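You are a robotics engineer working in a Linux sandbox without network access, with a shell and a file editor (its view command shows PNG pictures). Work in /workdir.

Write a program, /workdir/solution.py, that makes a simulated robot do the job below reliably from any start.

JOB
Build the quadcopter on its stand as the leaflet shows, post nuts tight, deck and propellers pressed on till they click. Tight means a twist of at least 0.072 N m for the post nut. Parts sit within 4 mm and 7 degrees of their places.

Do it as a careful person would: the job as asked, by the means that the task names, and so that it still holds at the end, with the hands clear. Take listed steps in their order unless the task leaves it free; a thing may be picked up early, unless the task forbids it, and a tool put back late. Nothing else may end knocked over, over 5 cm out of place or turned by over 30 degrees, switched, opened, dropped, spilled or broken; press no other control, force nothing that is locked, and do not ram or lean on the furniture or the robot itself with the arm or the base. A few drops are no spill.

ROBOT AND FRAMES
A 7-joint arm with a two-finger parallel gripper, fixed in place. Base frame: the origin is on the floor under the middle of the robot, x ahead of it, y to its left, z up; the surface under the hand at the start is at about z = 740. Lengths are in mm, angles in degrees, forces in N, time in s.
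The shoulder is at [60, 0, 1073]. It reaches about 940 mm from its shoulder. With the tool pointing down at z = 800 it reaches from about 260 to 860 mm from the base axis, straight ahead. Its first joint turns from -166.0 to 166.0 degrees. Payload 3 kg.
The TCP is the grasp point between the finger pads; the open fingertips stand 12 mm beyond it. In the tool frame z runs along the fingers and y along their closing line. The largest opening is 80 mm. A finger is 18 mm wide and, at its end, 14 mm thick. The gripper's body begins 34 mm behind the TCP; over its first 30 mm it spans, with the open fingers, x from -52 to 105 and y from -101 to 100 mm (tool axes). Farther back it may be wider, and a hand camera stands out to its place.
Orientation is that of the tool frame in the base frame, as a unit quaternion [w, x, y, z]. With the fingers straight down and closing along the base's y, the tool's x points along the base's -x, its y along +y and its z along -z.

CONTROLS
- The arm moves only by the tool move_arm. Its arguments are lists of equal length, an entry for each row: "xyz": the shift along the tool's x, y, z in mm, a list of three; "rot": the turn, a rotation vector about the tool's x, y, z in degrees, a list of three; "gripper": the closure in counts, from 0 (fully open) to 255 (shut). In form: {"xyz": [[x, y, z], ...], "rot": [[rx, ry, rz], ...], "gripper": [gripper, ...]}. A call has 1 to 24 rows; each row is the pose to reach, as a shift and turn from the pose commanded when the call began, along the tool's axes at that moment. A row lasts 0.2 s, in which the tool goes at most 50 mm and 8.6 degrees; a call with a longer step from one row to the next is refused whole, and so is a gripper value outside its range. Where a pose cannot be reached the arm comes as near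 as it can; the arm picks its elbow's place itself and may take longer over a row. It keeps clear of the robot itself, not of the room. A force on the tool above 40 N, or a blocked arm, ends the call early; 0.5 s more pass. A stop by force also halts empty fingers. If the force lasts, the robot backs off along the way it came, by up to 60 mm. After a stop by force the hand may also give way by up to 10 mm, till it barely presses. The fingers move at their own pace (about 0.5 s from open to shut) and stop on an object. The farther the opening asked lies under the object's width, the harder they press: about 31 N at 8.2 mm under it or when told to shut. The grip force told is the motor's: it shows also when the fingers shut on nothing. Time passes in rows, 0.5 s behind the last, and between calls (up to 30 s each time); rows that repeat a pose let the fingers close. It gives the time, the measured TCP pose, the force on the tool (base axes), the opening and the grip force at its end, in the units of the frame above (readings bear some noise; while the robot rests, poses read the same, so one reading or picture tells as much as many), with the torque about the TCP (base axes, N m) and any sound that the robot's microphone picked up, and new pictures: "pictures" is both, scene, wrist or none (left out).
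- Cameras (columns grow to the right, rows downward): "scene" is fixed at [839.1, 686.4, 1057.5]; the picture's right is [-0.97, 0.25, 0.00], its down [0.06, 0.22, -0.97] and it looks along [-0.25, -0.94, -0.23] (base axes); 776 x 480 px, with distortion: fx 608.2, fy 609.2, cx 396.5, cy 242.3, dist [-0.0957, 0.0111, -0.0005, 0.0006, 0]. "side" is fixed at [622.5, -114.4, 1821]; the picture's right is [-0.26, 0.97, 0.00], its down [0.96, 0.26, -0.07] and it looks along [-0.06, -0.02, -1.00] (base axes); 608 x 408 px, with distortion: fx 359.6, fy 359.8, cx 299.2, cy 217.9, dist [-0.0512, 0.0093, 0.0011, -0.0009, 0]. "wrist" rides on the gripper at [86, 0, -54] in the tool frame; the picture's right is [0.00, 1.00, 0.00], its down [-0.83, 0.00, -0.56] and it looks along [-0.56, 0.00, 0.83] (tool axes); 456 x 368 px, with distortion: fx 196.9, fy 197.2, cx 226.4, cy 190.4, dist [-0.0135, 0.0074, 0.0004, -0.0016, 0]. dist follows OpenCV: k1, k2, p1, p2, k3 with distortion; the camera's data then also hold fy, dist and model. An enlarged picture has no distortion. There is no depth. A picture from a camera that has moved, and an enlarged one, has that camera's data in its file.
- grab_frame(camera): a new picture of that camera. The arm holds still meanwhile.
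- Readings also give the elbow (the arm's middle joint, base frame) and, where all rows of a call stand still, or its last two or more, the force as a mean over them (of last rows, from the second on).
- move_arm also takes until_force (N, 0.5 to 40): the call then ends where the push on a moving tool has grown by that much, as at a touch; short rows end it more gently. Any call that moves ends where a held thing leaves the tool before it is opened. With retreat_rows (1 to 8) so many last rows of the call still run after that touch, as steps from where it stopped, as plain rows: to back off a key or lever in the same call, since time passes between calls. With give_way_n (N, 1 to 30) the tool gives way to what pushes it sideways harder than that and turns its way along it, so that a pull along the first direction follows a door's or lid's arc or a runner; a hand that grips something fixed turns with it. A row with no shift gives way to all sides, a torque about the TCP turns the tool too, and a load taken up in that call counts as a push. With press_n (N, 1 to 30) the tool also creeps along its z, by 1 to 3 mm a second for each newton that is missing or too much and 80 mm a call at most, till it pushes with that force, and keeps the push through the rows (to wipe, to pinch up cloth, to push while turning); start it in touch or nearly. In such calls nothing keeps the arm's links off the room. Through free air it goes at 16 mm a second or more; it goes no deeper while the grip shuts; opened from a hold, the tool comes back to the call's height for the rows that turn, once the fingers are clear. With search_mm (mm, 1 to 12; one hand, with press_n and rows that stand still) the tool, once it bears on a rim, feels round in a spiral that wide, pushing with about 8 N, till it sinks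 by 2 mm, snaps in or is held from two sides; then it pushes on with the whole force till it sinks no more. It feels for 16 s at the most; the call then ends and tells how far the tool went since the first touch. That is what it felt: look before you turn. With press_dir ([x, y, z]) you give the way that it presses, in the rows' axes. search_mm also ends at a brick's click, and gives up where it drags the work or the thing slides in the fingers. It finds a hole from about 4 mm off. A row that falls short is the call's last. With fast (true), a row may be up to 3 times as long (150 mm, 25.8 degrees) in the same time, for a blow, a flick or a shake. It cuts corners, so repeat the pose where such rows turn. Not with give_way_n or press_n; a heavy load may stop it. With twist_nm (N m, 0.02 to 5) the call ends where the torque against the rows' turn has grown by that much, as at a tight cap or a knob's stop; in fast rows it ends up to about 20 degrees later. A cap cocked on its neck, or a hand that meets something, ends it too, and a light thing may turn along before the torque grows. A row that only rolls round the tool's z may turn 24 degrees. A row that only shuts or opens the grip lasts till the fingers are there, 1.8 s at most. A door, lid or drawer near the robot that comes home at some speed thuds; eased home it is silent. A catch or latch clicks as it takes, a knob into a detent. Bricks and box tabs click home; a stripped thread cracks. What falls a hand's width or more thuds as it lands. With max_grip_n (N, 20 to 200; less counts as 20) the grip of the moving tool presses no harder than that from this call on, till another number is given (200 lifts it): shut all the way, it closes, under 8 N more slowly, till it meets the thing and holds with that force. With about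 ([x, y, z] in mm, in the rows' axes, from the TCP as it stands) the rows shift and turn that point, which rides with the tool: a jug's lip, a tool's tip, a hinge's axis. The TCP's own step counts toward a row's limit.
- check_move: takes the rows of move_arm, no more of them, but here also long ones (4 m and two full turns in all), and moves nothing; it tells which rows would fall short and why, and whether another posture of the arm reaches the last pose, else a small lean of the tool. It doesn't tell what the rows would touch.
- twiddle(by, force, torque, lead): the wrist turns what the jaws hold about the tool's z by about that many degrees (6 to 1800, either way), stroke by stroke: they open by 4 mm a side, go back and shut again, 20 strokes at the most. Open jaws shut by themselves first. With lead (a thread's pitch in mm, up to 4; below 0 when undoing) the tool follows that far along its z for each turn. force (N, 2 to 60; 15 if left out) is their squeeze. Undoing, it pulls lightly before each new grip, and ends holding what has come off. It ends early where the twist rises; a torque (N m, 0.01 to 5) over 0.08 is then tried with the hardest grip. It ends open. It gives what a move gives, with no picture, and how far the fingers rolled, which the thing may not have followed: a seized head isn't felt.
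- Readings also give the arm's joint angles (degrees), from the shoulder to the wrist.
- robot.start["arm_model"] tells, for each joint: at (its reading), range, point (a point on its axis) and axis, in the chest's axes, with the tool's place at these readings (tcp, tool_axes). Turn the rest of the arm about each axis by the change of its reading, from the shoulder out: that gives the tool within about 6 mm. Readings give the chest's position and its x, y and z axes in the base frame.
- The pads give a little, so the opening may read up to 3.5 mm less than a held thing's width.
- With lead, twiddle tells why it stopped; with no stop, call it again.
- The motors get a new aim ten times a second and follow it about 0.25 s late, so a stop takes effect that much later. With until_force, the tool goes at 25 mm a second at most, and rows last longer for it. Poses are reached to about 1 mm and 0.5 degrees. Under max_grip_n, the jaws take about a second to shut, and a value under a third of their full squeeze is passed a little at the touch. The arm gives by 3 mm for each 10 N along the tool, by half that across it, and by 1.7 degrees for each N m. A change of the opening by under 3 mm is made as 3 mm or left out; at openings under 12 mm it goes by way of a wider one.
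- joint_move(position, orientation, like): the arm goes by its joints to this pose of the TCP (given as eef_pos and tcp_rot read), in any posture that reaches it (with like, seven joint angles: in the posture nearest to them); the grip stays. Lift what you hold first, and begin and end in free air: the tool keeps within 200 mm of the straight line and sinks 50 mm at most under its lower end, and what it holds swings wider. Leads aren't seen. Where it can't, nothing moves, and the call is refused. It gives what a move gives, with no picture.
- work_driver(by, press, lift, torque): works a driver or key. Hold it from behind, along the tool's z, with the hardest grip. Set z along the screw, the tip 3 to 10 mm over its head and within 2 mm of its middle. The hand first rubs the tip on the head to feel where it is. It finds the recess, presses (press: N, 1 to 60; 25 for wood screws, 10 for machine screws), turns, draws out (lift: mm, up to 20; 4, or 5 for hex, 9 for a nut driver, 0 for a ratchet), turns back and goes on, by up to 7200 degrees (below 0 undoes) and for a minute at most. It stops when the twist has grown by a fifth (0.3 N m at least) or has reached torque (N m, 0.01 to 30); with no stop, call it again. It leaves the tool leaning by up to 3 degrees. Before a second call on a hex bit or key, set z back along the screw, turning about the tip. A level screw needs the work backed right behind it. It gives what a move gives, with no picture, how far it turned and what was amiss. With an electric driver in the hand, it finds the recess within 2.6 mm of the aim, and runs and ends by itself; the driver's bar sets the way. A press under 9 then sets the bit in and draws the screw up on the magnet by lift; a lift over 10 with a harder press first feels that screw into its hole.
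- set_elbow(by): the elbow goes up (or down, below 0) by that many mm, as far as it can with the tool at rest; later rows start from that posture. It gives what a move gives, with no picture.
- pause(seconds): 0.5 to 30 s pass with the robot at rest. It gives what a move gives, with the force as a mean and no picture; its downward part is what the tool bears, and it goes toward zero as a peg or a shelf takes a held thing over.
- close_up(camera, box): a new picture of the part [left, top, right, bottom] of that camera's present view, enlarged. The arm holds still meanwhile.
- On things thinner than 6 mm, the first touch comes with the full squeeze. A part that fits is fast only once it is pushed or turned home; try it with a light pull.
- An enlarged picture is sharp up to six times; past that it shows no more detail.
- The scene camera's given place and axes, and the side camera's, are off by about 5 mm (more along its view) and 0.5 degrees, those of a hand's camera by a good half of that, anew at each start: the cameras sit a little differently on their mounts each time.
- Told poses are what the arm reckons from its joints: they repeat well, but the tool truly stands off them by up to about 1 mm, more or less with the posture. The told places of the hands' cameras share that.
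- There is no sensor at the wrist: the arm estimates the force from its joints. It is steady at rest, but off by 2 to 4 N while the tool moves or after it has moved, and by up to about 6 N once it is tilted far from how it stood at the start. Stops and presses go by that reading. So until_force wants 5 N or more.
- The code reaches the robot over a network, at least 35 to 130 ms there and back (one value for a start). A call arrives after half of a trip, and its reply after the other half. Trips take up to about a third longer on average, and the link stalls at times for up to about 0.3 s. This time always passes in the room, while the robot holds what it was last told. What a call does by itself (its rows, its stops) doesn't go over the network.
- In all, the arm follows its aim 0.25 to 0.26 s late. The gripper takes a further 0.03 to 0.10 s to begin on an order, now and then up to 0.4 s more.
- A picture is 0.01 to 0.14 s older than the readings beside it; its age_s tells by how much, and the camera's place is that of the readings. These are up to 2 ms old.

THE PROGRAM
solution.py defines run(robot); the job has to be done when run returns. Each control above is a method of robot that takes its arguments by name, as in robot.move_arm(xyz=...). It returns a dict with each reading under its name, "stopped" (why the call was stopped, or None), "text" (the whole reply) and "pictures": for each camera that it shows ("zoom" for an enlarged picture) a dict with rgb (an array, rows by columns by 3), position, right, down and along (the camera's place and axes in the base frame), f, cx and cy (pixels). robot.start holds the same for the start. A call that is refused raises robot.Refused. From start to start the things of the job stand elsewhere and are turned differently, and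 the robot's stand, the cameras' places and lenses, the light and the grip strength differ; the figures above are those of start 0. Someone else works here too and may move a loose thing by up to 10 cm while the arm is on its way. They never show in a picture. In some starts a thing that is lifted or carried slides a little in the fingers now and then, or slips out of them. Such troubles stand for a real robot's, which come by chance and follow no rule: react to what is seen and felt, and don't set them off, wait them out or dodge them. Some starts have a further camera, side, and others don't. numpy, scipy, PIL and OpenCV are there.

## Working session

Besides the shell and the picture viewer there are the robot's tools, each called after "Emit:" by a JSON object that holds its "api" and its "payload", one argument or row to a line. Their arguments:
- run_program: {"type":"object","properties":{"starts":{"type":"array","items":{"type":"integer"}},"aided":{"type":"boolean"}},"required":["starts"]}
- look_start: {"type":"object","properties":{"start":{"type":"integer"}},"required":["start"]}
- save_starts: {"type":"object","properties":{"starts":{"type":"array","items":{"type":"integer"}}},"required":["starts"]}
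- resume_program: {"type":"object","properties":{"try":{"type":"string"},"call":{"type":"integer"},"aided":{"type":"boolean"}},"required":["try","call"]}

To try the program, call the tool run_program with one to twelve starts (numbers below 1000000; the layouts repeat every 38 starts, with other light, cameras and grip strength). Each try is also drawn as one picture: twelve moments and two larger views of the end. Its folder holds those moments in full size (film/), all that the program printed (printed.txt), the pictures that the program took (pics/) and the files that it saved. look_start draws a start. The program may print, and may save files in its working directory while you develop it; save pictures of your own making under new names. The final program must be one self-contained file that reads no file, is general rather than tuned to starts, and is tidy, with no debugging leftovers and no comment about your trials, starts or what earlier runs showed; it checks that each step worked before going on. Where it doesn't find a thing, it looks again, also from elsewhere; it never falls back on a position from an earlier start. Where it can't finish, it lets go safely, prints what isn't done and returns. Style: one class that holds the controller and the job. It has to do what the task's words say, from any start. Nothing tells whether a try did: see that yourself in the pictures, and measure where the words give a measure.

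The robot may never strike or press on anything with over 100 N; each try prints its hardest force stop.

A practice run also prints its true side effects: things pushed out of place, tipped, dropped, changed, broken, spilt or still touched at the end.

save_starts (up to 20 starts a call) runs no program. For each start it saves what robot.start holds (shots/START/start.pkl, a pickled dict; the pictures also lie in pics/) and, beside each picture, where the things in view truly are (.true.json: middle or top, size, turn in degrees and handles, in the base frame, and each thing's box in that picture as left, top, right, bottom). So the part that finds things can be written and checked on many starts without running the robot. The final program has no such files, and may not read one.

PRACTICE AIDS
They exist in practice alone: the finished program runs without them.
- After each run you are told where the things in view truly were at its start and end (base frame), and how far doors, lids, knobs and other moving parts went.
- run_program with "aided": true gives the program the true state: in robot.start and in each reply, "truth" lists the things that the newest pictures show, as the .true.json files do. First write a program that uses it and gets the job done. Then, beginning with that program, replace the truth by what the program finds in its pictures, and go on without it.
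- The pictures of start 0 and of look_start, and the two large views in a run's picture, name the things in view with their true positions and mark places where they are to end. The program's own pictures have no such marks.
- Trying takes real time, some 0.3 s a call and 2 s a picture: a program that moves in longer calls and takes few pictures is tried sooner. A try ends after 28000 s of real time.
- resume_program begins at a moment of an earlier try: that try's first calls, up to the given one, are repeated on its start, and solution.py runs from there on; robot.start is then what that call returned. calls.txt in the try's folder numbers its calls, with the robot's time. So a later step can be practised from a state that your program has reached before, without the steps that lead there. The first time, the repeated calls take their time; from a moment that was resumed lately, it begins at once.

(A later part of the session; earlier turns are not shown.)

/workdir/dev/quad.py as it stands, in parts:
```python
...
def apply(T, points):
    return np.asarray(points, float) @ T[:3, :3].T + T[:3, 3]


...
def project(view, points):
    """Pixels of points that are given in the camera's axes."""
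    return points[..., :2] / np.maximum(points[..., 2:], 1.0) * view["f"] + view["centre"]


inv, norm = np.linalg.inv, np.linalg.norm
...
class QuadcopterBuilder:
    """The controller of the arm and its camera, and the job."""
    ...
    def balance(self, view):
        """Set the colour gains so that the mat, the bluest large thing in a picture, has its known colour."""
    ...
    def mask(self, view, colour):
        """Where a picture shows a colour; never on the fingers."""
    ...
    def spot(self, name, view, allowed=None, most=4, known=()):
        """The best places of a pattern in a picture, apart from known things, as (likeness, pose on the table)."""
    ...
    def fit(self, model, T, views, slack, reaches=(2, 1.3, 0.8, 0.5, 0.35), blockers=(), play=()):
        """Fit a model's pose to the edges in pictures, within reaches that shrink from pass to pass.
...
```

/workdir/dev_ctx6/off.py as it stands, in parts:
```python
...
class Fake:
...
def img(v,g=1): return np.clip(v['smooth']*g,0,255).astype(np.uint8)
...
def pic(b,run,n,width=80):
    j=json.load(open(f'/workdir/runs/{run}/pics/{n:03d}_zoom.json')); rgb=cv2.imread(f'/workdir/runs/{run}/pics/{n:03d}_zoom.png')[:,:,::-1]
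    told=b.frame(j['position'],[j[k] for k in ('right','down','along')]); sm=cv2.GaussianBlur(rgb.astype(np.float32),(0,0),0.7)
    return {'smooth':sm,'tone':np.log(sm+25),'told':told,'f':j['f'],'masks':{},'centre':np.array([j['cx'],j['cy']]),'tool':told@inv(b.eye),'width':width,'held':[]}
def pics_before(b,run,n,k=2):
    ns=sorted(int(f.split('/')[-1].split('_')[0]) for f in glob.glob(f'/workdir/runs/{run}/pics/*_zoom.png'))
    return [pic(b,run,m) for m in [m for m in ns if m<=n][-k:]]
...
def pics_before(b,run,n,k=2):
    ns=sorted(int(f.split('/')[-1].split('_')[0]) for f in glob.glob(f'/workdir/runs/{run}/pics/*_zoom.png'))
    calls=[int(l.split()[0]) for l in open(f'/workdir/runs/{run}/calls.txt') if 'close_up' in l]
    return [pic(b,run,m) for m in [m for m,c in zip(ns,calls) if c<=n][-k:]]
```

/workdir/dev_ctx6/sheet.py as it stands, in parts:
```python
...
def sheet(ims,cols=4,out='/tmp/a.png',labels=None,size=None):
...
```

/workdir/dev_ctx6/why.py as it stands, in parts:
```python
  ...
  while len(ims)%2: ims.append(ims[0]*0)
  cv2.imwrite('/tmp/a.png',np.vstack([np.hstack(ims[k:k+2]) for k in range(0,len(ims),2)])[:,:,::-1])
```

Emit:
{"api": "run_program", "payload": {
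  "starts": [26,27,28,29,30,31,32,33,34,35,36,37]
}}

```text
start 26: the program ran to its end; ended at 498 s after 390 calls; force stops 0; side effects: none; picture: runs/021_start26/film.png
truly, at the start (base frame, mm): frame plate middle [669.0, 568.0, 749.0], turned -177.0 degrees; red motor arm middle [430.0, 527.0, 755.0], turned -102.0 degrees; red motor arm middle [322.0, 522.0, 755.0], turned -91.0 degrees; black motor arm middle [373.0, 539.0, 755.0], turned 91.0 degrees; black motor arm middle [552.0, 500.0, 755.0], turned 94.0 degrees; power board middle [505.0, 91.0, 752.0], turned -95.0 degrees; autopilot board middle [507.0, 14.0, 753.0], turned 1.0 degrees; flight camera middle [342.0, 123.0, 751.0], turned -32.0 degrees; small battery middle [695.0, -65.0, 753.0], turned 109.0 degrees; post nut middle [298.0, 321.0, 747.0], turned 19.0 degrees; post nut middle [648.0, 23.0, 747.0], turned 83.0 degrees; post nut middle [332.0, 252.0, 747.0], turned -52.0 degrees; post nut middle [405.0, -65.0, 747.0], turned -105.0 degrees; battery deck middle [591.0, -75.0, 748.0], turned 4.0 degrees; orange propeller middle [351.0, 21.0, 747.0], turned -93.0 degrees; white propeller middle [288.0, 5.0, 747.0], turned -95.0 degrees
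truly, at the end (base frame, mm): frame plate middle [457.0, 285.0, 769.0], turned -90.0 degrees; red motor arm middle [409.0, 236.0, 779.0], turned -136.0 degrees; red motor arm middle [457.0, 465.0, 755.0], turned -134.0 degrees; black motor arm middle [373.0, 539.0, 755.0], turned 91.0 degrees; black motor arm middle [552.0, 500.0, 755.0], turned 94.0 degrees; power board middle [505.0, 91.0, 752.0], turned -95.0 degrees; autopilot board middle [507.0, 14.0, 753.0], turned 1.0 degrees; flight camera middle [342.0, 123.0, 751.0], turned -32.0 degrees; small battery middle [695.0, -65.0, 753.0], turned 109.0 degrees; post nut middle [298.0, 321.0, 747.0], turned 19.0 degrees; post nut middle [648.0, 23.0, 747.0], turned 83.0 degrees; post nut middle [332.0, 252.0, 747.0], turned -52.0 degrees; post nut middle [405.0, -65.0, 747.0], turned -105.0 degrees; battery deck middle [591.0, -75.0, 748.0], turned 4.0 degrees; orange propeller middle [351.0, 21.0, 747.0], turned -93.0 degrees; white propeller middle [288.0, 5.0, 747.0], turned -95.0 degrees
Trying again: the red arm does not sit right
Trying again: the red arm has slid in the fingers
Trying again: the red arm has slid in the fingers
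Trying again: the red arm does not look as it should
Trying again: the red arm has slid in the fingers
Trying again: the red arm has moved
Trying again: the red arm does not look as it should
Trying again: the red arm has slid in the fingers
Giving up: the red arm could not be fitted
Not fitted: 2 x red arm, 2 x black arm, 1 x power board, 4 x nut, 1 x camera, 1 x autopilot, 1 x deck, 1 x battery, 2 x white propeller, 2 x orange propeller

start 27: the program ran to its end; ended at 2328 s after 1398 calls; force stops 1, the hardest at 40 N; side effects: none; picture: runs/021_start27/film.png
truly, at the start (base frame, mm): frame plate middle [184.0, 770.0, 757.0], turned 81.0 degrees; red motor arm middle [180.0, 447.0, 755.0], turned 133.0 degrees; red motor arm middle [48.0, 577.0, 755.0], turned -36.0 degrees; black motor arm middle [177.0, 597.0, 755.0], turned -125.0 degrees; black motor arm middle [272.0, 558.0, 755.0], turned 50.0 degrees; power board middle [504.0, 363.0, 752.0], turned -45.0 degrees; autopilot board middle [571.0, 304.0, 753.0], turned 43.0 degrees; flight camera middle [428.0, 571.0, 751.0], turned -165.0 degrees; small battery middle [604.0, 373.0, 753.0], turned 41.0 degrees; post nut middle [466.0, 509.0, 747.0], turned 44.0 degrees; post nut middle [263.0, 364.0, 747.0], turned 176.0 degrees; post nut middle [529.0, 104.0, 747.0], turned -54.0 degrees; post nut middle [405.0, 358.0, 747.0], turned -21.0 degrees; battery deck middle [606.0, 210.0, 748.0], turned -42.0 degrees; orange propeller middle [740.0, 371.0, 747.0], turned 149.0 degrees; white propeller middle [367.0, 253.0, 747.0], turned -68.0 degrees
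truly, at the end (base frame, mm): frame plate middle [335.0, 455.0, 770.0], turned -45.0 degrees; red motor arm middle [267.0, 454.0, 779.0], turned -180.0 degrees; red motor arm middle [335.0, 387.0, 779.0], turned -90.0 degrees; black motor arm middle [403.0, 455.0, 779.0], turned 0.0 degrees; black motor arm middle [334.0, 522.0, 779.0], turned 90.0 degrees; power board middle [335.0, 455.0, 771.0], turned -134.0 degrees; autopilot board middle [334.0, 455.0, 790.0], turned -45.0 degrees; flight camera middle [297.0, 417.0, 774.0], turned -45.0 degrees; small battery middle [334.0, 455.0, 812.0], turned -45.0 degrees; post nut middle [334.0, 483.0, 785.0], turned -90.0 degrees; post nut middle [335.0, 427.0, 785.0], turned -77.0 degrees; post nut middle [306.0, 455.0, 785.0], turned -96.0 degrees; post nut middle [363.0, 455.0, 785.0], turned -126.0 degrees; battery deck middle [335.0, 455.0, 803.0], turned -45.0 degrees; orange propeller middle [448.0, 455.0, 794.0], turned -180.0 degrees; white propeller middle [334.0, 568.0, 794.0], turned 90.0 degrees
Trying again: the orange propeller does not look as it should
Trying again: no orange propeller is to be seen
Trying again: no orange propeller is to be seen
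Trying again: no orange propeller is to be seen
Trying again: no orange propeller is to be seen
Trying again: no orange propeller is to be seen
Trying again: no orange propeller is to be seen
Trying again: no orange propeller is to be seen
Giving up: the orange propeller could not be fitted
Not fitted: 1 x orange propeller

start 28: the program ran to its end; ended at 2031 s after 1159 calls; force stops 0; side effects: none; picture: runs/021_start28/film.png
truly, at the start (base frame, mm): frame plate middle [367.0, 643.0, 757.0], turned 141.0 degrees; red motor arm middle [302.0, 422.0, 755.0], turned -43.0 degrees; red motor arm middle [323.0, 527.0, 755.0], turned 139.0 degrees; black motor arm middle [179.0, 412.0, 755.0], turned -9.0 degrees; black motor arm middle [447.0, 487.0, 755.0], turned -122.0 degrees; power board middle [638.0, 227.0, 752.0], turned -50.0 degrees; autopilot board middle [715.0, 163.0, 753.0], turned 59.0 degrees; flight camera middle [526.0, 470.0, 751.0], turned 129.0 degrees; small battery middle [844.0, 142.0, 753.0], turned 113.0 degrees; post nut middle [688.0, 318.0, 747.0], turned -122.0 degrees; post nut middle [478.0, 107.0, 747.0], turned 13.0 degrees; post nut middle [568.0, 430.0, 747.0], turned -31.0 degrees; post nut middle [645.0, 361.0, 747.0], turned 109.0 degrees; battery deck middle [548.0, 180.0, 748.0], turned 165.0 degrees; orange propeller middle [423.0, 193.0, 747.0], turned -41.0 degrees; white propeller middle [612.0, 83.0, 747.0], turned -160.0 degrees
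truly, at the end (base frame, mm): frame plate middle [476.0, 313.0, 770.0], turned -45.0 degrees; red motor arm middle [476.0, 246.0, 779.0], turned -90.0 degrees; red motor arm middle [408.0, 313.0, 779.0], turned -180.0 degrees; black motor arm middle [476.0, 382.0, 779.0], turned 90.0 degrees; black motor arm middle [544.0, 314.0, 779.0], turned 0.0 degrees; power board middle [475.0, 314.0, 771.0], turned -135.0 degrees; autopilot board middle [476.0, 313.0, 790.0], turned -45.0 degrees; flight camera middle [439.0, 276.0, 774.0], turned -45.0 degrees; small battery middle [475.0, 313.0, 812.0], turned 135.0 degrees; post nut middle [504.0, 313.0, 785.0], turned 143.0 degrees; post nut middle [448.0, 313.0, 785.0], turned -130.0 degrees; post nut middle [476.0, 342.0, 785.0], turned -129.0 degrees; post nut middle [476.0, 285.0, 785.0], turned 53.0 degrees; battery deck middle [476.0, 313.0, 803.0], turned 135.0 degrees; orange propeller middle [363.0, 313.0, 794.0], turned -180.0 degrees; white propeller middle [476.0, 201.0, 794.0], turned 90.0 degrees
Trying again: the red arm has moved
The quadcopter is built.

start 29: the program ran to its end; ended at 1893 s after 1115 calls; force stops 0; side effects: none; picture: runs/021_start29/film.png
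truly, at the start (base frame, mm): frame plate middle [801.0, -173.0, 749.0], turned -115.0 degrees; red motor arm middle [544.0, -115.0, 755.0], turned -77.0 degrees; red motor arm middle [467.0, 65.0, 755.0], turned 71.0 degrees; black motor arm middle [566.0, 48.0, 755.0], turned 46.0 degrees; black motor arm middle [683.0, -73.0, 755.0], turned 5.0 degrees; power board middle [322.0, -399.0, 752.0], turned -140.0 degrees; autopilot board middle [268.0, -453.0, 753.0], turned -43.0 degrees; flight camera middle [413.0, -474.0, 751.0], turned -136.0 degrees; small battery middle [343.0, -678.0, 753.0], turned 137.0 degrees; post nut middle [130.0, -327.0, 747.0], turned -89.0 degrees; post nut middle [421.0, -61.0, 747.0], turned -96.0 degrees; post nut middle [460.0, -408.0, 747.0], turned 150.0 degrees; post nut middle [349.0, -65.0, 747.0], turned -110.0 degrees; battery deck middle [230.0, -548.0, 748.0], turned -174.0 degrees; orange propeller middle [268.0, -167.0, 747.0], turned -144.0 degrees; white propeller middle [106.0, -384.0, 747.0], turned 135.0 degrees
truly, at the end (base frame, mm): frame plate middle [420.0, -228.0, 770.0], turned -135.0 degrees; red motor arm middle [420.0, -161.0, 779.0], turned 90.0 degrees; red motor arm middle [352.0, -228.0, 779.0], turned 179.0 degrees; black motor arm middle [420.0, -296.0, 779.0], turned -90.0 degrees; black motor arm middle [488.0, -228.0, 779.0], turned 0.0 degrees; power board middle [420.0, -229.0, 771.0], turned -135.0 degrees; autopilot board middle [420.0, -228.0, 790.0], turned -135.0 degrees; flight camera middle [383.0, -192.0, 774.0], turned -135.0 degrees; small battery middle [419.0, -228.0, 812.0], turned -135.0 degrees; post nut middle [420.0, -200.0, 785.0], turned 141.0 degrees; post nut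 middle [392.0, -228.0, 785.0], turned 171.0 degrees; post nut middle [420.0, -257.0, 785.0], turned 177.0 degrees; post nut middle [448.0, -228.0, 785.0], turned 163.0 degrees; battery deck middle [420.0, -228.0, 803.0], turned -135.0 degrees; orange propeller middle [420.0, -116.0, 794.0], turned -90.0 degrees; white propeller middle [306.0, -228.0, 794.0], turned 179.0 degrees
The quadcopter is built.

start 30: the program ran to its end; ended at 1977 s after 1160 calls; force stops 2, the hardest at 40 N; side effects: none; picture: runs/021_start30/film.png
truly, at the start (base frame, mm): frame plate middle [145.0, 852.0, 757.0], turned -63.0 degrees; red motor arm middle [-41.0, 626.0, 755.0], turned 62.0 degrees; red motor arm middle [39.0, 753.0, 755.0], turned -1.0 degrees; black motor arm middle [158.0, 664.0, 755.0], turned 179.0 degrees; black motor arm middle [366.0, 655.0, 755.0], turned 123.0 degrees; power board middle [432.0, 431.0, 752.0], turned -44.0 degrees; autopilot board middle [486.0, 367.0, 753.0], turned 41.0 degrees; flight camera middle [476.0, 503.0, 751.0], turned -78.0 degrees; small battery middle [424.0, 573.0, 753.0], turned 149.0 degrees; post nut middle [53.0, 584.0, 747.0], turned -124.0 degrees; post nut middle [630.0, 496.0, 747.0], turned -120.0 degrees; post nut middle [304.0, 317.0, 747.0], turned 27.0 degrees; post nut middle [333.0, 400.0, 747.0], turned -167.0 degrees; battery deck middle [574.0, 352.0, 748.0], turned 140.0 degrees; orange propeller middle [246.0, 295.0, 747.0], turned -35.0 degrees; white propeller middle [407.0, 193.0, 747.0], turned -65.0 degrees
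truly, at the end (base frame, mm): frame plate middle [264.0, 526.0, 770.0], turned -45.0 degrees; red motor arm middle [264.0, 458.0, 779.0], turned -90.0 degrees; red motor arm middle [197.0, 526.0, 779.0], turned -179.0 degrees; black motor arm middle [332.0, 526.0, 779.0], turned 0.0 degrees; black motor arm middle [264.0, 594.0, 779.0], turned 90.0 degrees; power board middle [264.0, 526.0, 771.0], turned 45.0 degrees; autopilot board middle [264.0, 526.0, 790.0], turned -44.0 degrees; flight camera middle [227.0, 488.0, 774.0], turned -45.0 degrees; small battery middle [264.0, 526.0, 812.0], turned 135.0 degrees; post nut middle [292.0, 526.0, 785.0], turned -113.0 degrees; post nut middle [236.0, 526.0, 785.0], turned -81.0 degrees; post nut middle [264.0, 554.0, 785.0], turned 18.0 degrees; post nut middle [264.0, 497.0, 785.0], turned -128.0 degrees; battery deck middle [264.0, 526.0, 803.0], turned -45.0 degrees; orange propeller middle [151.0, 525.0, 794.0], turned -179.0 degrees; white propeller middle [264.0, 413.0, 794.0], turned -89.0 degrees
Trying again: the fingers did not get the plate
Trying again: the fingers did not get the plate
The quadcopter is built.

start 31: the program ran to its end; ended at 2104 s after 1276 calls; force stops 1, the hardest at 40 N; side effects: none; picture: runs/021_start31/film.png
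truly, at the start (base frame, mm): frame plate middle [649.0, 494.0, 749.0], turned 10.0 degrees; red motor arm middle [387.0, 492.0, 755.0], turned -87.0 degrees; red motor arm middle [326.0, 508.0, 755.0], turned 90.0 degrees; black motor arm middle [447.0, 386.0, 755.0], turned -13.0 degrees; black motor arm middle [462.0, 500.0, 755.0], turned -80.0 degrees; power board middle [519.0, 58.0, 752.0], turned -103.0 degrees; autopilot board middle [516.0, -44.0, 753.0], turned -7.0 degrees; flight camera middle [613.0, -65.0, 751.0], turned 138.0 degrees; small battery middle [648.0, 266.0, 753.0], turned 106.0 degrees; post nut middle [300.0, 324.0, 747.0], turned 140.0 degrees; post nut middle [383.0, 123.0, 747.0], turned -22.0 degrees; post nut middle [669.0, -81.0, 747.0], turned 37.0 degrees; post nut middle [601.0, 165.0, 747.0], turned -111.0 degrees; battery deck middle [468.0, -130.0, 748.0], turned -103.0 degrees; orange propeller middle [444.0, -8.0, 747.0], turned -97.0 degrees; white propeller middle [345.0, 2.0, 747.0], turned 74.0 degrees
truly, at the end (base frame, mm): frame plate middle [458.0, 235.0, 770.0], turned -90.0 degrees; red motor arm middle [410.0, 188.0, 779.0], turned -136.0 degrees; red motor arm middle [411.0, 283.0, 779.0], turned 134.0 degrees; black motor arm middle [506.0, 187.0, 779.0], turned -46.0 degrees; black motor arm middle [506.0, 283.0, 779.0], turned 45.0 degrees; power board middle [458.0, 235.0, 771.0], turned 180.0 degrees; autopilot board middle [458.0, 235.0, 790.0], turned -90.0 degrees; flight camera middle [406.0, 235.0, 774.0], turned -90.0 degrees; small battery middle [459.0, 235.0, 812.0], turned -89.0 degrees; post nut middle [438.0, 215.0, 785.0], turned -92.0 degrees; post nut middle [438.0, 255.0, 785.0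], turned 175.0 degrees; post nut middle [478.0, 255.0, 785.0], turned -133.0 degrees; post nut middle [478.0, 215.0, 785.0], turned 135.0 degrees; battery deck middle [458.0, 235.0, 803.0], turned -90.0 degrees; orange propeller middle [538.0, 154.0, 794.0], turned -46.0 degrees; white propeller middle [378.0, 156.0, 794.0], turned 45.0 degrees
Trying again: the fingers did not get the plate
Trying again: the plate slipped out of the fingers
The quadcopter is built.

start 32: the program ran to its end; ended at 2095 s after 1238 calls; force stops 1, the hardest at 40 N; side effects: none; picture: runs/021_start32/film.png
truly, at the start (base frame, mm): frame plate middle [578.0, 600.0, 759.0], turned 0.0 degrees; red motor arm middle [632.0, 700.0, 755.0], turned -175.0 degrees; red motor arm middle [370.0, 530.0, 755.0], turned 87.0 degrees; black motor arm middle [303.0, 633.0, 755.0], turned -69.0 degrees; black motor arm middle [428.0, 665.0, 755.0], turned 144.0 degrees; power board middle [518.0, 146.0, 752.0], turned -92.0 degrees; autopilot board middle [510.0, 56.0, 753.0], turned 2.0 degrees; flight camera middle [301.0, 186.0, 751.0], turned -95.0 degrees; small battery middle [551.0, -48.0, 753.0], turned -83.0 degrees; post nut middle [331.0, 391.0, 747.0], turned 136.0 degrees; post nut middle [470.0, 222.0, 747.0], turned -166.0 degrees; post nut middle [532.0, 198.0, 747.0], turned -171.0 degrees; post nut middle [467.0, 458.0, 747.0], turned -159.0 degrees; battery deck middle [688.0, 71.0, 748.0], turned 15.0 degrees; orange propeller middle [351.0, -10.0, 747.0], turned -88.0 degrees; white propeller middle [297.0, 47.0, 747.0], turned 75.0 degrees
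truly, at the end (base frame, mm): frame plate middle [458.0, 336.0, 770.0], turned -90.0 degrees; red motor arm middle [410.0, 384.0, 779.0], turned 135.0 degrees; red motor arm middle [410.0, 288.0, 779.0], turned -135.0 degrees; black motor arm middle [506.0, 288.0, 779.0], turned -45.0 degrees; black motor arm middle [506.0, 384.0, 779.0], turned 45.0 degrees; power board middle [458.0, 335.0, 771.0], turned 179.0 degrees; autopilot board middle [459.0, 336.0, 790.0], turned -90.0 degrees; flight camera middle [406.0, 335.0, 774.0], turned -90.0 degrees; small battery middle [458.0, 336.0, 812.0], turned 90.0 degrees; post nut middle [438.0, 356.0, 785.0], turned 171.0 degrees; post nut middle [438.0, 316.0, 785.0], turned -40.0 degrees; post nut middle [478.0, 356.0, 785.0], turned -92.0 degrees; post nut middle [478.0, 316.0, 785.0], turned -128.0 degrees; battery deck middle [458.0, 336.0, 803.0], turned 90.0 degrees; orange propeller middle [538.0, 256.0, 794.0], turned -45.0 degrees; white propeller middle [538.0, 416.0, 794.0], turned 45.0 degrees
Trying again: the black arm slipped out of the fingers
Trying again: the lying nut has moved
The quadcopter is built.

start 33: the program ran to its end; ended at 1890 s after 1122 calls; force stops 0; side effects: none; picture: runs/021_start33/film.png
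truly, at the start (base frame, mm): frame plate middle [644.0, 518.0, 755.0], turned -86.0 degrees; red motor arm middle [427.0, 530.0, 755.0], turned 146.0 degrees; red motor arm middle [335.0, 415.0, 755.0], turned -43.0 degrees; black motor arm middle [323.0, 619.0, 755.0], turned 0.0 degrees; black motor arm middle [616.0, 368.0, 755.0], turned -77.0 degrees; power board middle [508.0, 49.0, 752.0], turned -91.0 degrees; autopilot board middle [516.0, -41.0, 753.0], turned 5.0 degrees; flight camera middle [349.0, 87.0, 751.0], turned 70.0 degrees; small battery middle [629.0, -59.0, 753.0], turned 39.0 degrees; post nut middle [549.0, 109.0, 747.0], turned 137.0 degrees; post nut middle [339.0, -137.0, 747.0], turned -100.0 degrees; post nut middle [573.0, 260.0, 747.0], turned -75.0 degrees; post nut middle [425.0, 375.0, 747.0], turned 15.0 degrees; battery deck middle [572.0, -149.0, 748.0], turned -91.0 degrees; orange propeller middle [610.0, 209.0, 747.0], turned 88.0 degrees; white propeller middle [358.0, -19.0, 747.0], turned -94.0 degrees
truly, at the end (base frame, mm): frame plate middle [458.0, 236.0, 770.0], turned -90.0 degrees; red motor arm middle [411.0, 188.0, 779.0], turned -135.0 degrees; red motor arm middle [410.0, 283.0, 779.0], turned 136.0 degrees; black motor arm middle [506.0, 188.0, 779.0], turned -45.0 degrees; black motor arm middle [506.0, 284.0, 779.0], turned 45.0 degrees; power board middle [459.0, 236.0, 771.0], turned -90.0 degrees; autopilot board middle [458.0, 235.0, 790.0], turned -90.0 degrees; flight camera middle [405.0, 236.0, 774.0], turned -90.0 degrees; small battery middle [458.0, 236.0, 812.0], turned -90.0 degrees; post nut middle [478.0, 256.0, 785.0], turned -143.0 degrees; post nut middle [438.0, 255.0, 785.0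], turned -123.0 degrees; post nut middle [438.0, 215.0, 785.0], turned -87.0 degrees; post nut middle [478.0, 216.0, 785.0], turned -126.0 degrees; battery deck middle [458.0, 236.0, 803.0], turned 90.0 degrees; orange propeller middle [378.0, 315.0, 794.0], turned 136.0 degrees; white propeller middle [379.0, 156.0, 794.0], turned -134.0 degrees
Trying again: the red arm has moved
The quadcopter is built.

start 34: the program ran to its end; ended at 2113 s after 1213 calls; force stops 1, the hardest at 40 N; side effects: none; picture: runs/021_start34/film.png
truly, at the start (base frame, mm): frame plate middle [134.0, 789.0, 758.0], turned -112.0 degrees; red motor arm middle [87.0, 533.0, 755.0], turned 37.0 degrees; red motor arm middle [-10.0, 633.0, 755.0], turned 120.0 degrees; black motor arm middle [58.0, 718.0, 755.0], turned -54.0 degrees; black motor arm middle [353.0, 573.0, 755.0], turned 124.0 degrees; power board middle [406.0, 392.0, 752.0], turned -51.0 degrees; autopilot board middle [458.0, 338.0, 753.0], turned 45.0 degrees; flight camera middle [594.0, 456.0, 751.0], turned 84.0 degrees; small battery middle [593.0, 342.0, 753.0], turned 165.0 degrees; post nut middle [244.0, 234.0, 747.0], turned 179.0 degrees; post nut middle [161.0, 398.0, 747.0], turned -125.0 degrees; post nut middle [82.0, 443.0, 747.0], turned 106.0 degrees; post nut middle [306.0, 224.0, 747.0], turned -29.0 degrees; battery deck middle [521.0, 270.0, 748.0], turned -42.0 degrees; orange propeller middle [305.0, 373.0, 747.0], turned 50.0 degrees; white propeller middle [378.0, 86.0, 747.0], turned 98.0 degrees
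truly, at the end (base frame, mm): frame plate middle [228.0, 491.0, 770.0], turned -45.0 degrees; red motor arm middle [160.0, 491.0, 779.0], turned -180.0 degrees; red motor arm middle [228.0, 423.0, 779.0], turned -90.0 degrees; black motor arm middle [296.0, 491.0, 779.0], turned 0.0 degrees; black motor arm middle [228.0, 559.0, 779.0], turned 90.0 degrees; power board middle [229.0, 491.0, 771.0], turned -135.0 degrees; autopilot board middle [229.0, 491.0, 790.0], turned -45.0 degrees; flight camera middle [191.0, 454.0, 774.0], turned -45.0 degrees; small battery middle [228.0, 490.0, 812.0], turned 135.0 degrees; post nut middle [228.0, 462.0, 785.0], turned -51.0 degrees; post nut middle [257.0, 491.0, 785.0], turned -84.0 degrees; post nut middle [228.0, 519.0, 785.0], turned -82.0 degrees; post nut middle [200.0, 491.0, 785.0], turned -48.0 degrees; battery deck middle [228.0, 491.0, 803.0], turned -45.0 degrees; orange propeller middle [115.0, 491.0, 794.0], turned 1.0 degrees; white propeller middle [228.0, 604.0, 794.0], turned 90.0 degrees
Trying again: the lying nut has moved
The quadcopter is built.

start 35: the program ran to its end; ended at 2223 s after 1286 calls; force stops 2, the hardest at 40 N; side effects: none; picture: runs/021_start35/film.png
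truly, at the start (base frame, mm): frame plate middle [570.0, 438.0, 749.0], turned -122.0 degrees; red motor arm middle [297.0, 374.0, 755.0], turned -94.0 degrees; red motor arm middle [348.0, 498.0, 755.0], turned 144.0 degrees; black motor arm middle [496.0, 575.0, 755.0], turned 172.0 degrees; black motor arm middle [647.0, 598.0, 755.0], turned -133.0 degrees; power board middle [513.0, 100.0, 752.0], turned -90.0 degrees; autopilot board middle [509.0, 20.0, 753.0], turned -1.0 degrees; flight camera middle [646.0, 127.0, 751.0], turned -177.0 degrees; small battery middle [688.0, -95.0, 753.0], turned 176.0 degrees; post nut middle [568.0, 164.0, 747.0], turned -174.0 degrees; post nut middle [615.0, 209.0, 747.0], turned -141.0 degrees; post nut middle [521.0, 176.0, 749.0], turned -41.0 degrees; post nut middle [509.0, -73.0, 747.0], turned 120.0 degrees; battery deck middle [655.0, 14.0, 748.0], turned 168.0 degrees; orange propeller middle [337.0, 138.0, 747.0], turned 150.0 degrees; white propeller middle [320.0, -32.0, 747.0], turned -108.0 degrees
truly, at the end (base frame, mm): frame plate middle [458.0, 285.0, 770.0], turned -90.0 degrees; red motor arm middle [410.0, 334.0, 779.0], turned 135.0 degrees; red motor arm middle [410.0, 238.0, 779.0], turned -135.0 degrees; black motor arm middle [507.0, 334.0, 779.0], turned 45.0 degrees; black motor arm middle [506.0, 237.0, 779.0], turned -45.0 degrees; power board middle [458.0, 286.0, 771.0], turned 180.0 degrees; autopilot board middle [459.0, 285.0, 790.0], turned -90.0 degrees; flight camera middle [406.0, 286.0, 774.0], turned -90.0 degrees; small battery middle [459.0, 286.0, 812.0], turned -90.0 degrees; post nut middle [479.0, 305.0, 785.0], turned -129.0 degrees; post nut middle [439.0, 305.0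, 785.0], turned -142.0 degrees; post nut middle [438.0, 265.0, 785.0], turned -91.0 degrees; post nut middle [478.0, 265.0, 785.0], turned -110.0 degrees; battery deck middle [458.0, 285.0, 803.0], turned -90.0 degrees; orange propeller middle [538.0, 205.0, 794.0], turned 135.0 degrees; white propeller middle [378.0, 206.0, 794.0], turned -134.0 degrees
Trying again: the red arm has moved
Trying again: the red arm slipped out of the fingers
Trying again: the black arm slipped out of the fingers
Trying again: the orange propeller slipped out of the fingers
Trying again: the fingers did not get the orange propeller
Trying again: the fingers did not get the orange propeller
The quadcopter is built.

start 36: the program ran to its end; ended at 2093 s after 1201 calls; force stops 0; side effects: none; picture: runs/021_start36/film.png
truly, at the start (base frame, mm): frame plate middle [217.0, 677.0, 754.0], turned 150.0 degrees; red motor arm middle [-35.0, 545.0, 755.0], turned 146.0 degrees; red motor arm middle [136.0, 422.0, 755.0], turned 139.0 degrees; black motor arm middle [-55.0, 658.0, 755.0], turned 136.0 degrees; black motor arm middle [97.0, 729.0, 755.0], turned 142.0 degrees; power board middle [396.0, 403.0, 752.0], turned -56.0 degrees; autopilot board middle [453.0, 346.0, 753.0], turned 43.0 degrees; flight camera middle [291.0, 623.0, 751.0], turned 23.0 degrees; small battery middle [628.0, 485.0, 753.0], turned -89.0 degrees; post nut middle [375.0, 500.0, 747.0], turned 103.0 degrees; post nut middle [510.0, 387.0, 747.0], turned 58.0 degrees; post nut middle [211.0, 348.0, 749.0], turned -121.0 degrees; post nut middle [498.0, 437.0, 747.0], turned -144.0 degrees; battery deck middle [592.0, 334.0, 748.0], turned -30.0 degrees; orange propeller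 middle [297.0, 339.0, 747.0], turned -122.0 degrees; white propeller middle [368.0, 191.0, 747.0], turned -65.0 degrees
truly, at the end (base frame, mm): frame plate middle [228.0, 490.0, 770.0], turned -45.0 degrees; red motor arm middle [228.0, 423.0, 779.0], turned -90.0 degrees; red motor arm middle [160.0, 491.0, 779.0], turned -180.0 degrees; black motor arm middle [296.0, 490.0, 779.0], turned 0.0 degrees; black motor arm middle [228.0, 558.0, 779.0], turned 89.0 degrees; power board middle [228.0, 491.0, 771.0], turned 45.0 degrees; autopilot board middle [228.0, 490.0, 790.0], turned -44.0 degrees; flight camera middle [191.0, 454.0, 774.0], turned -45.0 degrees; small battery middle [228.0, 491.0, 812.0], turned -45.0 degrees; post nut middle [228.0, 519.0, 785.0], turned -81.0 degrees; post nut middle [200.0, 491.0, 785.0], turned -85.0 degrees; post nut middle [256.0, 490.0, 785.0], turned -53.0 degrees; post nut middle [228.0, 462.0, 785.0], turned -48.0 degrees; battery deck middle [228.0, 490.0, 803.0], turned -45.0 degrees; orange propeller middle [115.0, 491.0, 794.0], turned 1.0 degrees; white propeller middle [228.0, 378.0, 794.0], turned 90.0 degrees
The quadcopter is built.

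start 37: the program ran to its end; ended at 1984 s after 1140 calls; force stops 1, the hardest at 40 N; side effects: none; picture: runs/021_start37/film.png
truly, at the start (base frame, mm): frame plate middle [458.0, 402.0, 756.0], turned -12.0 degrees; red motor arm middle [494.0, 532.0, 755.0], turned 22.0 degrees; red motor arm middle [498.0, 634.0, 755.0], turned 24.0 degrees; black motor arm middle [311.0, 265.0, 755.0], turned 100.0 degrees; black motor arm middle [335.0, 491.0, 755.0], turned 121.0 degrees; power board middle [516.0, 99.0, 752.0], turned -86.0 degrees; autopilot board middle [510.0, 23.0, 753.0], turned -8.0 degrees; flight camera middle [647.0, 45.0, 751.0], turned 64.0 degrees; small battery middle [597.0, 207.0, 753.0], turned 155.0 degrees; post nut middle [403.0, -109.0, 747.0], turned -37.0 degrees; post nut middle [446.0, 167.0, 747.0], turned -98.0 degrees; post nut middle [368.0, 101.0, 747.0], turned 137.0 degrees; post nut middle [367.0, 154.0, 747.0], turned 128.0 degrees; battery deck middle [553.0, -97.0, 748.0], turned 92.0 degrees; orange propeller middle [582.0, 72.0, 747.0], turned 94.0 degrees; white propeller middle [302.0, 79.0, 747.0], turned 104.0 degrees
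truly, at the end (base frame, mm): frame plate middle [458.0, 285.0, 770.0], turned -90.0 degrees; red motor arm middle [410.0, 334.0, 779.0], turned 135.0 degrees; red motor arm middle [410.0, 238.0, 779.0], turned -135.0 degrees; black motor arm middle [506.0, 237.0, 779.0], turned -45.0 degrees; black motor arm middle [506.0, 333.0, 779.0], turned 45.0 degrees; power board middle [459.0, 286.0, 771.0], turned 180.0 degrees; autopilot board middle [459.0, 285.0, 790.0], turned -90.0 degrees; flight camera middle [406.0, 286.0, 774.0], turned -90.0 degrees; small battery middle [458.0, 285.0, 812.0], turned 90.0 degrees; post nut middle [439.0, 305.0, 785.0], turned -39.0 degrees; post nut middle [479.0, 305.0, 785.0], turned 121.0 degrees; post nut middle [478.0, 265.0, 785.0], turned -111.0 degrees; post nut middle [438.0, 265.0, 785.0], turned 162.0 degrees; battery deck middle [458.0, 285.0, 803.0], turned 90.0 degrees; orange propeller middle [378.0, 366.0, 794.0], turned -45.0 degrees; white propeller middle [539.0, 365.0, 794.0], turned 45.0 degrees
Trying again: the lying nut has moved
The quadcopter is built.
```

```bash
cd /workdir; cp solution.py solution_021.py.bak; ls runs/021_start26 runs/021_start26/pics | head -20; grep -c close_up runs/021_start26/calls.txt
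```

```text
runs/021_start26:
calls.txt
film
film.png
pics
printed.txt
solution.py

runs/021_start26/pics:
000_scene.json
000_scene.png
000_side.json
000_side.png
000_wrist.json
000_wrist.png
005_zoom.json
005_zoom.png
008_zoom.json
008_zoom.png
013_zoom.json
116
```

View /workdir/runs/021_start27/film.png

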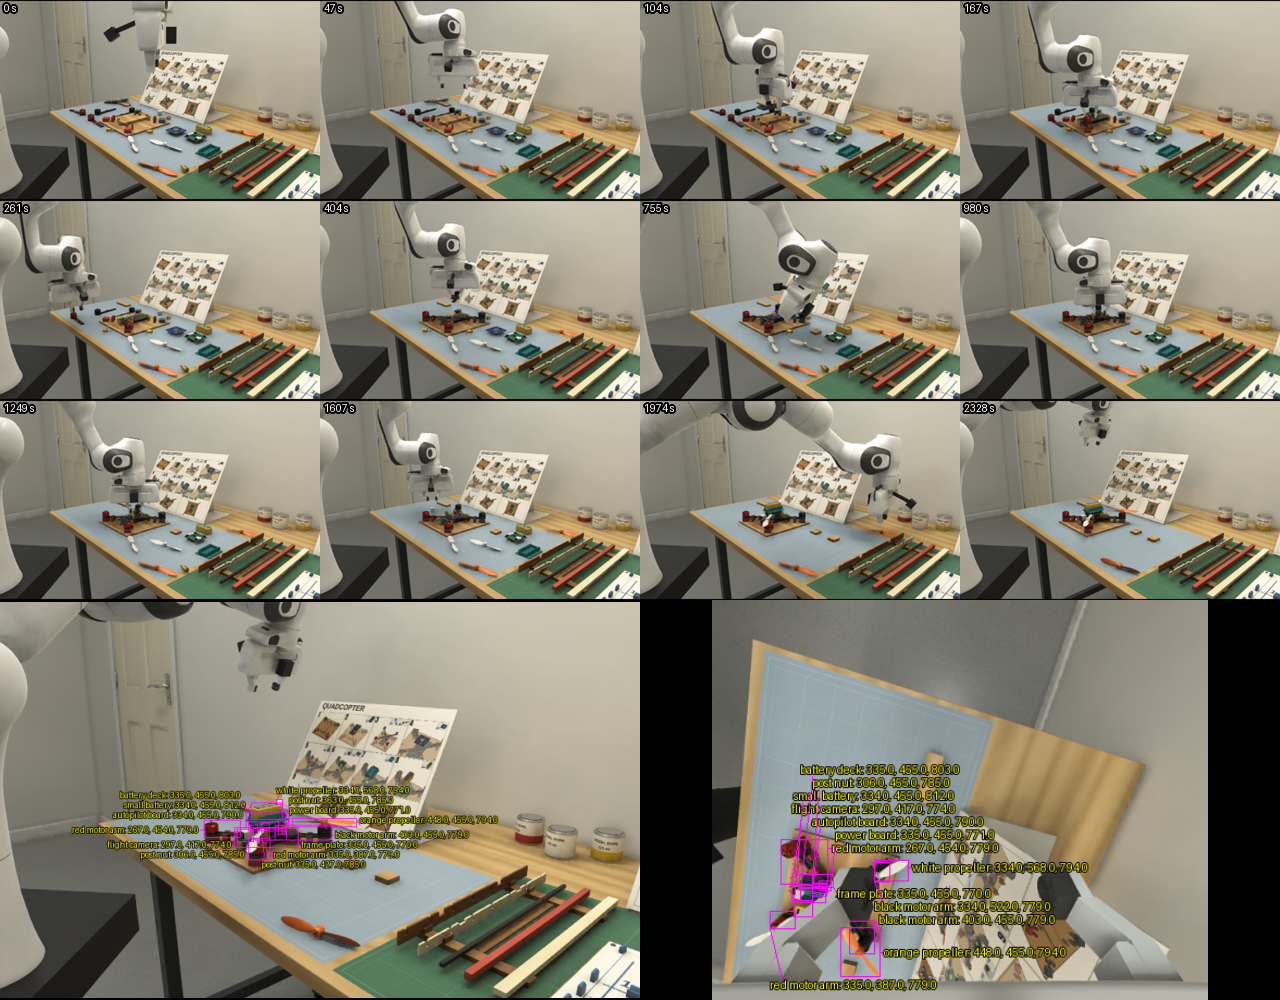

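```bash
cd /workdir && cat > dev/last.py <<'E'
"""last.py RUN from to [step cols width]: the program's pictures by their order"""
import sys,glob,cv2,numpy as np
run=sys.argv[1]; a,b=int(sys.argv[2]),int(sys.argv[3]); st,cols,w=[int(x) for x in sys.argv[4:7]] if len(sys.argv)>4 else (1,4,340)
fs=sorted(glob.glob(f'/workdir/runs/{run}/pics/*_zoom.png'),key=lambda f:int(f.split('/')[-1].split('_')[0]))
calls=[l.split() for l in open(f'/workdir/runs/{run}/calls.txt') if 'close_up' in l]
ims=[]
for i in list(range(len(fs)))[a:b or None:st]:
    im=cv2.resize(cv2.imread(fs[i]),(w,w*373//456),interpolation=cv2.INTER_AREA); cv2.putText(im,f'{i} c{calls[i][0]} t{calls[i][1]}',(3,14),0,.45,(0,255,255),1); ims.append(im)
while len(ims)%cols: ims.append(ims[0]*0)
cv2.imwrite('/tmp/a.png',np.vstack([np.hstack(ims[i:i+cols]) for i in range(0,len(ims),cols)])); print(len(fs))
E
python3 dev/last.py 021_start27 -104 -76 1 7 230
```

```text
381
```

View /tmp/a.png

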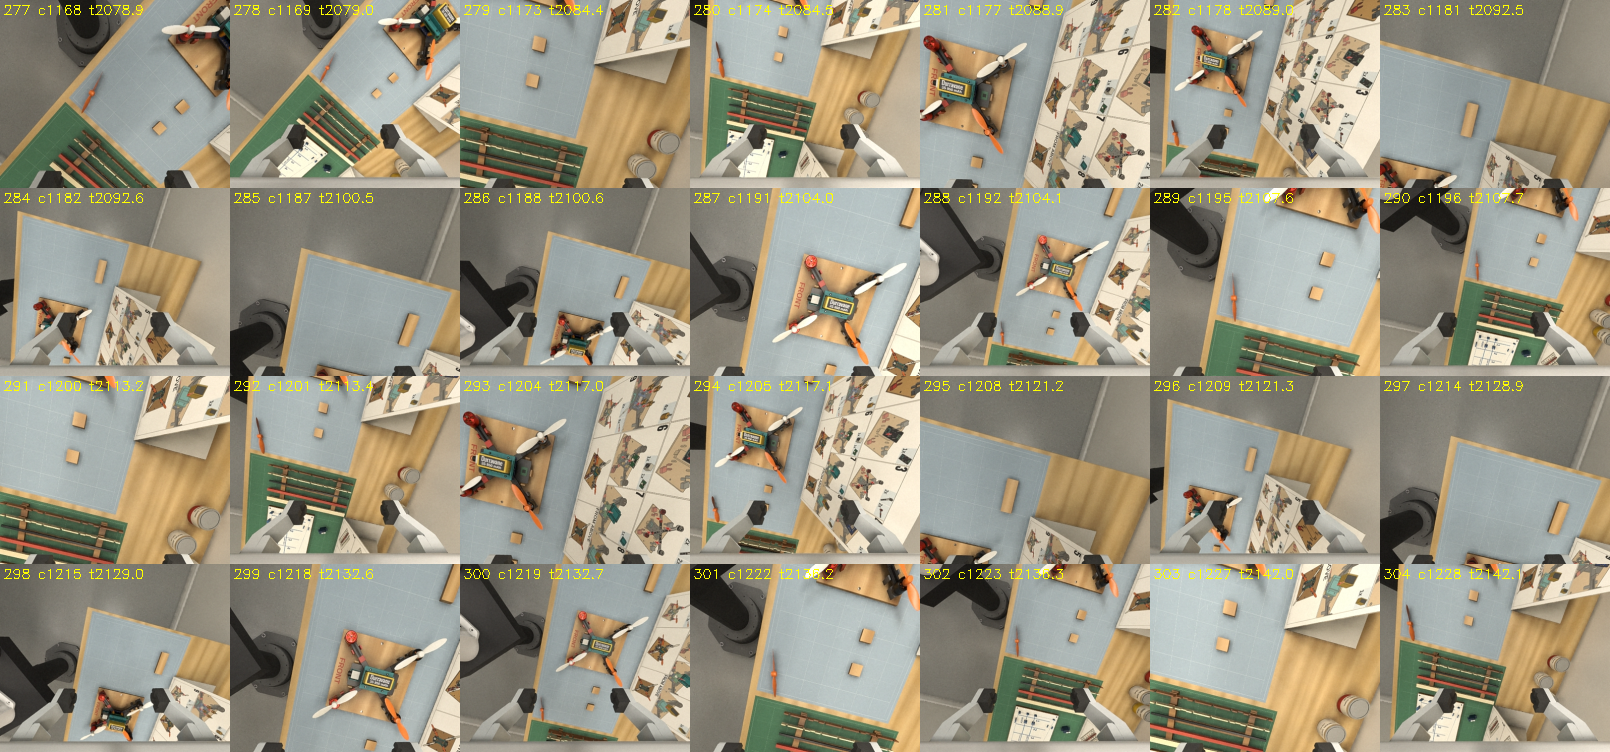

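```bash
cd /workdir && cat >> dev/off.py <<'E'
def nth(b,run,i,width=80):
    ns=sorted(int(f.split('/')[-1].split('_')[0]) for f in glob.glob(f'/workdir/runs/{run}/pics/*_zoom.png'))
    return pic(b,run,ns[i],width)
def fresh(run):
    """a builder with the start's own camera, from the try's first wrist picture"""
    b=QuadcopterBuilder(Fake(0)); return b
E
dev/py - <<'E'
from off import *
np.set_printoptions(precision=2,suppress=True,linewidth=200)
b=fresh('021_start27'); run='021_start27'
b.balance(nth(b,run,1)); print(b.gains)
ims=[]
for i in (277,289,301):
    v=nth(b,run,i); m=b.mask(v,'orange'); r=b.spot('orange propeller',v,None,4)
    print(i,[(round(s,2),T[:2,3].round()) for s,T in r])
    c=project(v,apply(inv(v['told']),[[430,80,746]]))[0].astype(int); print(c)
    for s,T in r:
        print('  ',s,b.fit(b.models['orange propeller'],T,[v],(3,3,5,2,2,4),(3,2,1.5,1))[1])
    ims+= [img(v),np.dstack([(m*255).astype(np.uint8)]*3)]
sheet(ims,4)
E
```

```text
[0.88 0.96 1.08]
277 [(0.35, array([453., 114.])), (0.35, array([512.,  87.])), (0.34, array([500.,  92.])), (0.33, array([466., 105.]))]
[158 159]
   0.35360117195426 0.46182005628039147
   0.35307019732682576 0.29353520359469965
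   0.337195706925435 0.34090367433306507
   0.3347836711520813 0.5755947397424729
289 [(0.45, array([463., 486.])), (0.4, array([475., 484.])), (0.39, array([444., 489.])), (0.37, array([429., 486.]))]
[133 207]
   0.4504221681065559 0.2522531230257535
   0.4030787209693756 0.33590402703634537
   0.38671838133543446 0.7260222536235666
   0.36864026947412754 0.4874401584571885
301 [(0.47, array([459., 486.])), (0.42, array([441., 489.])), (0.41, array([474., 484.])), (0.37, array([417., 489.]))]
[133 207]
   0.46723080561539376 0.3045926056933038
   0.4157085444930928 0.8186822078950466
   0.4132874176180614 0.292333077930567
   0.36957983125191163 0.3600401106676977
```

View /tmp/a.png

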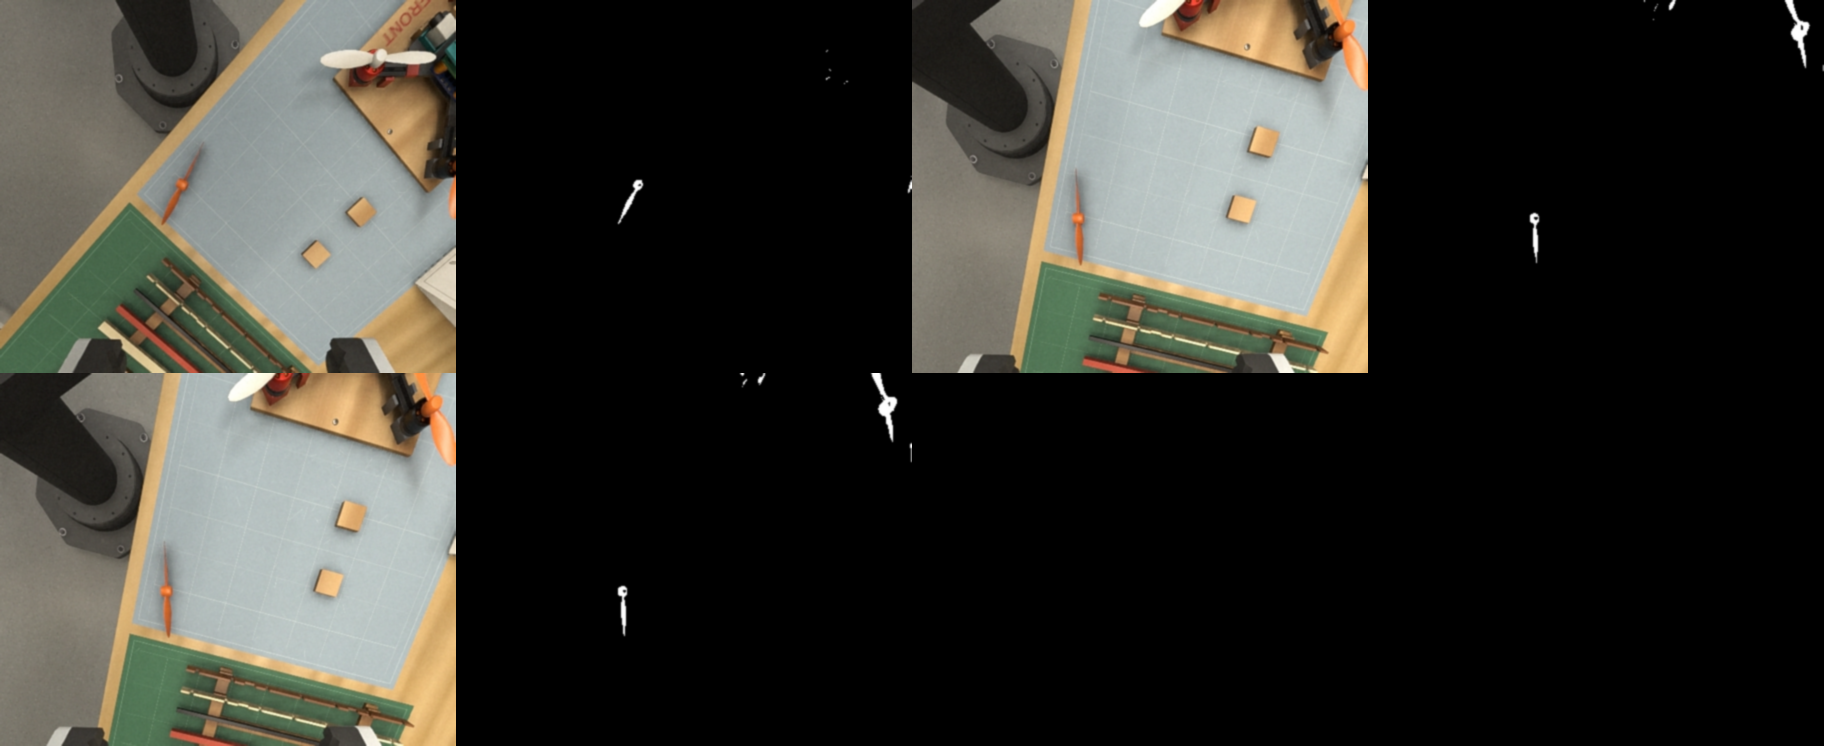

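```bash
cd /workdir && python3 dev/last.py 021_start27 255 276 1 7 230; cp /tmp/a.png /tmp/b.png; python3 dev/last.py 021_start26 22 57 1 7 230
```

```text
381
116
```

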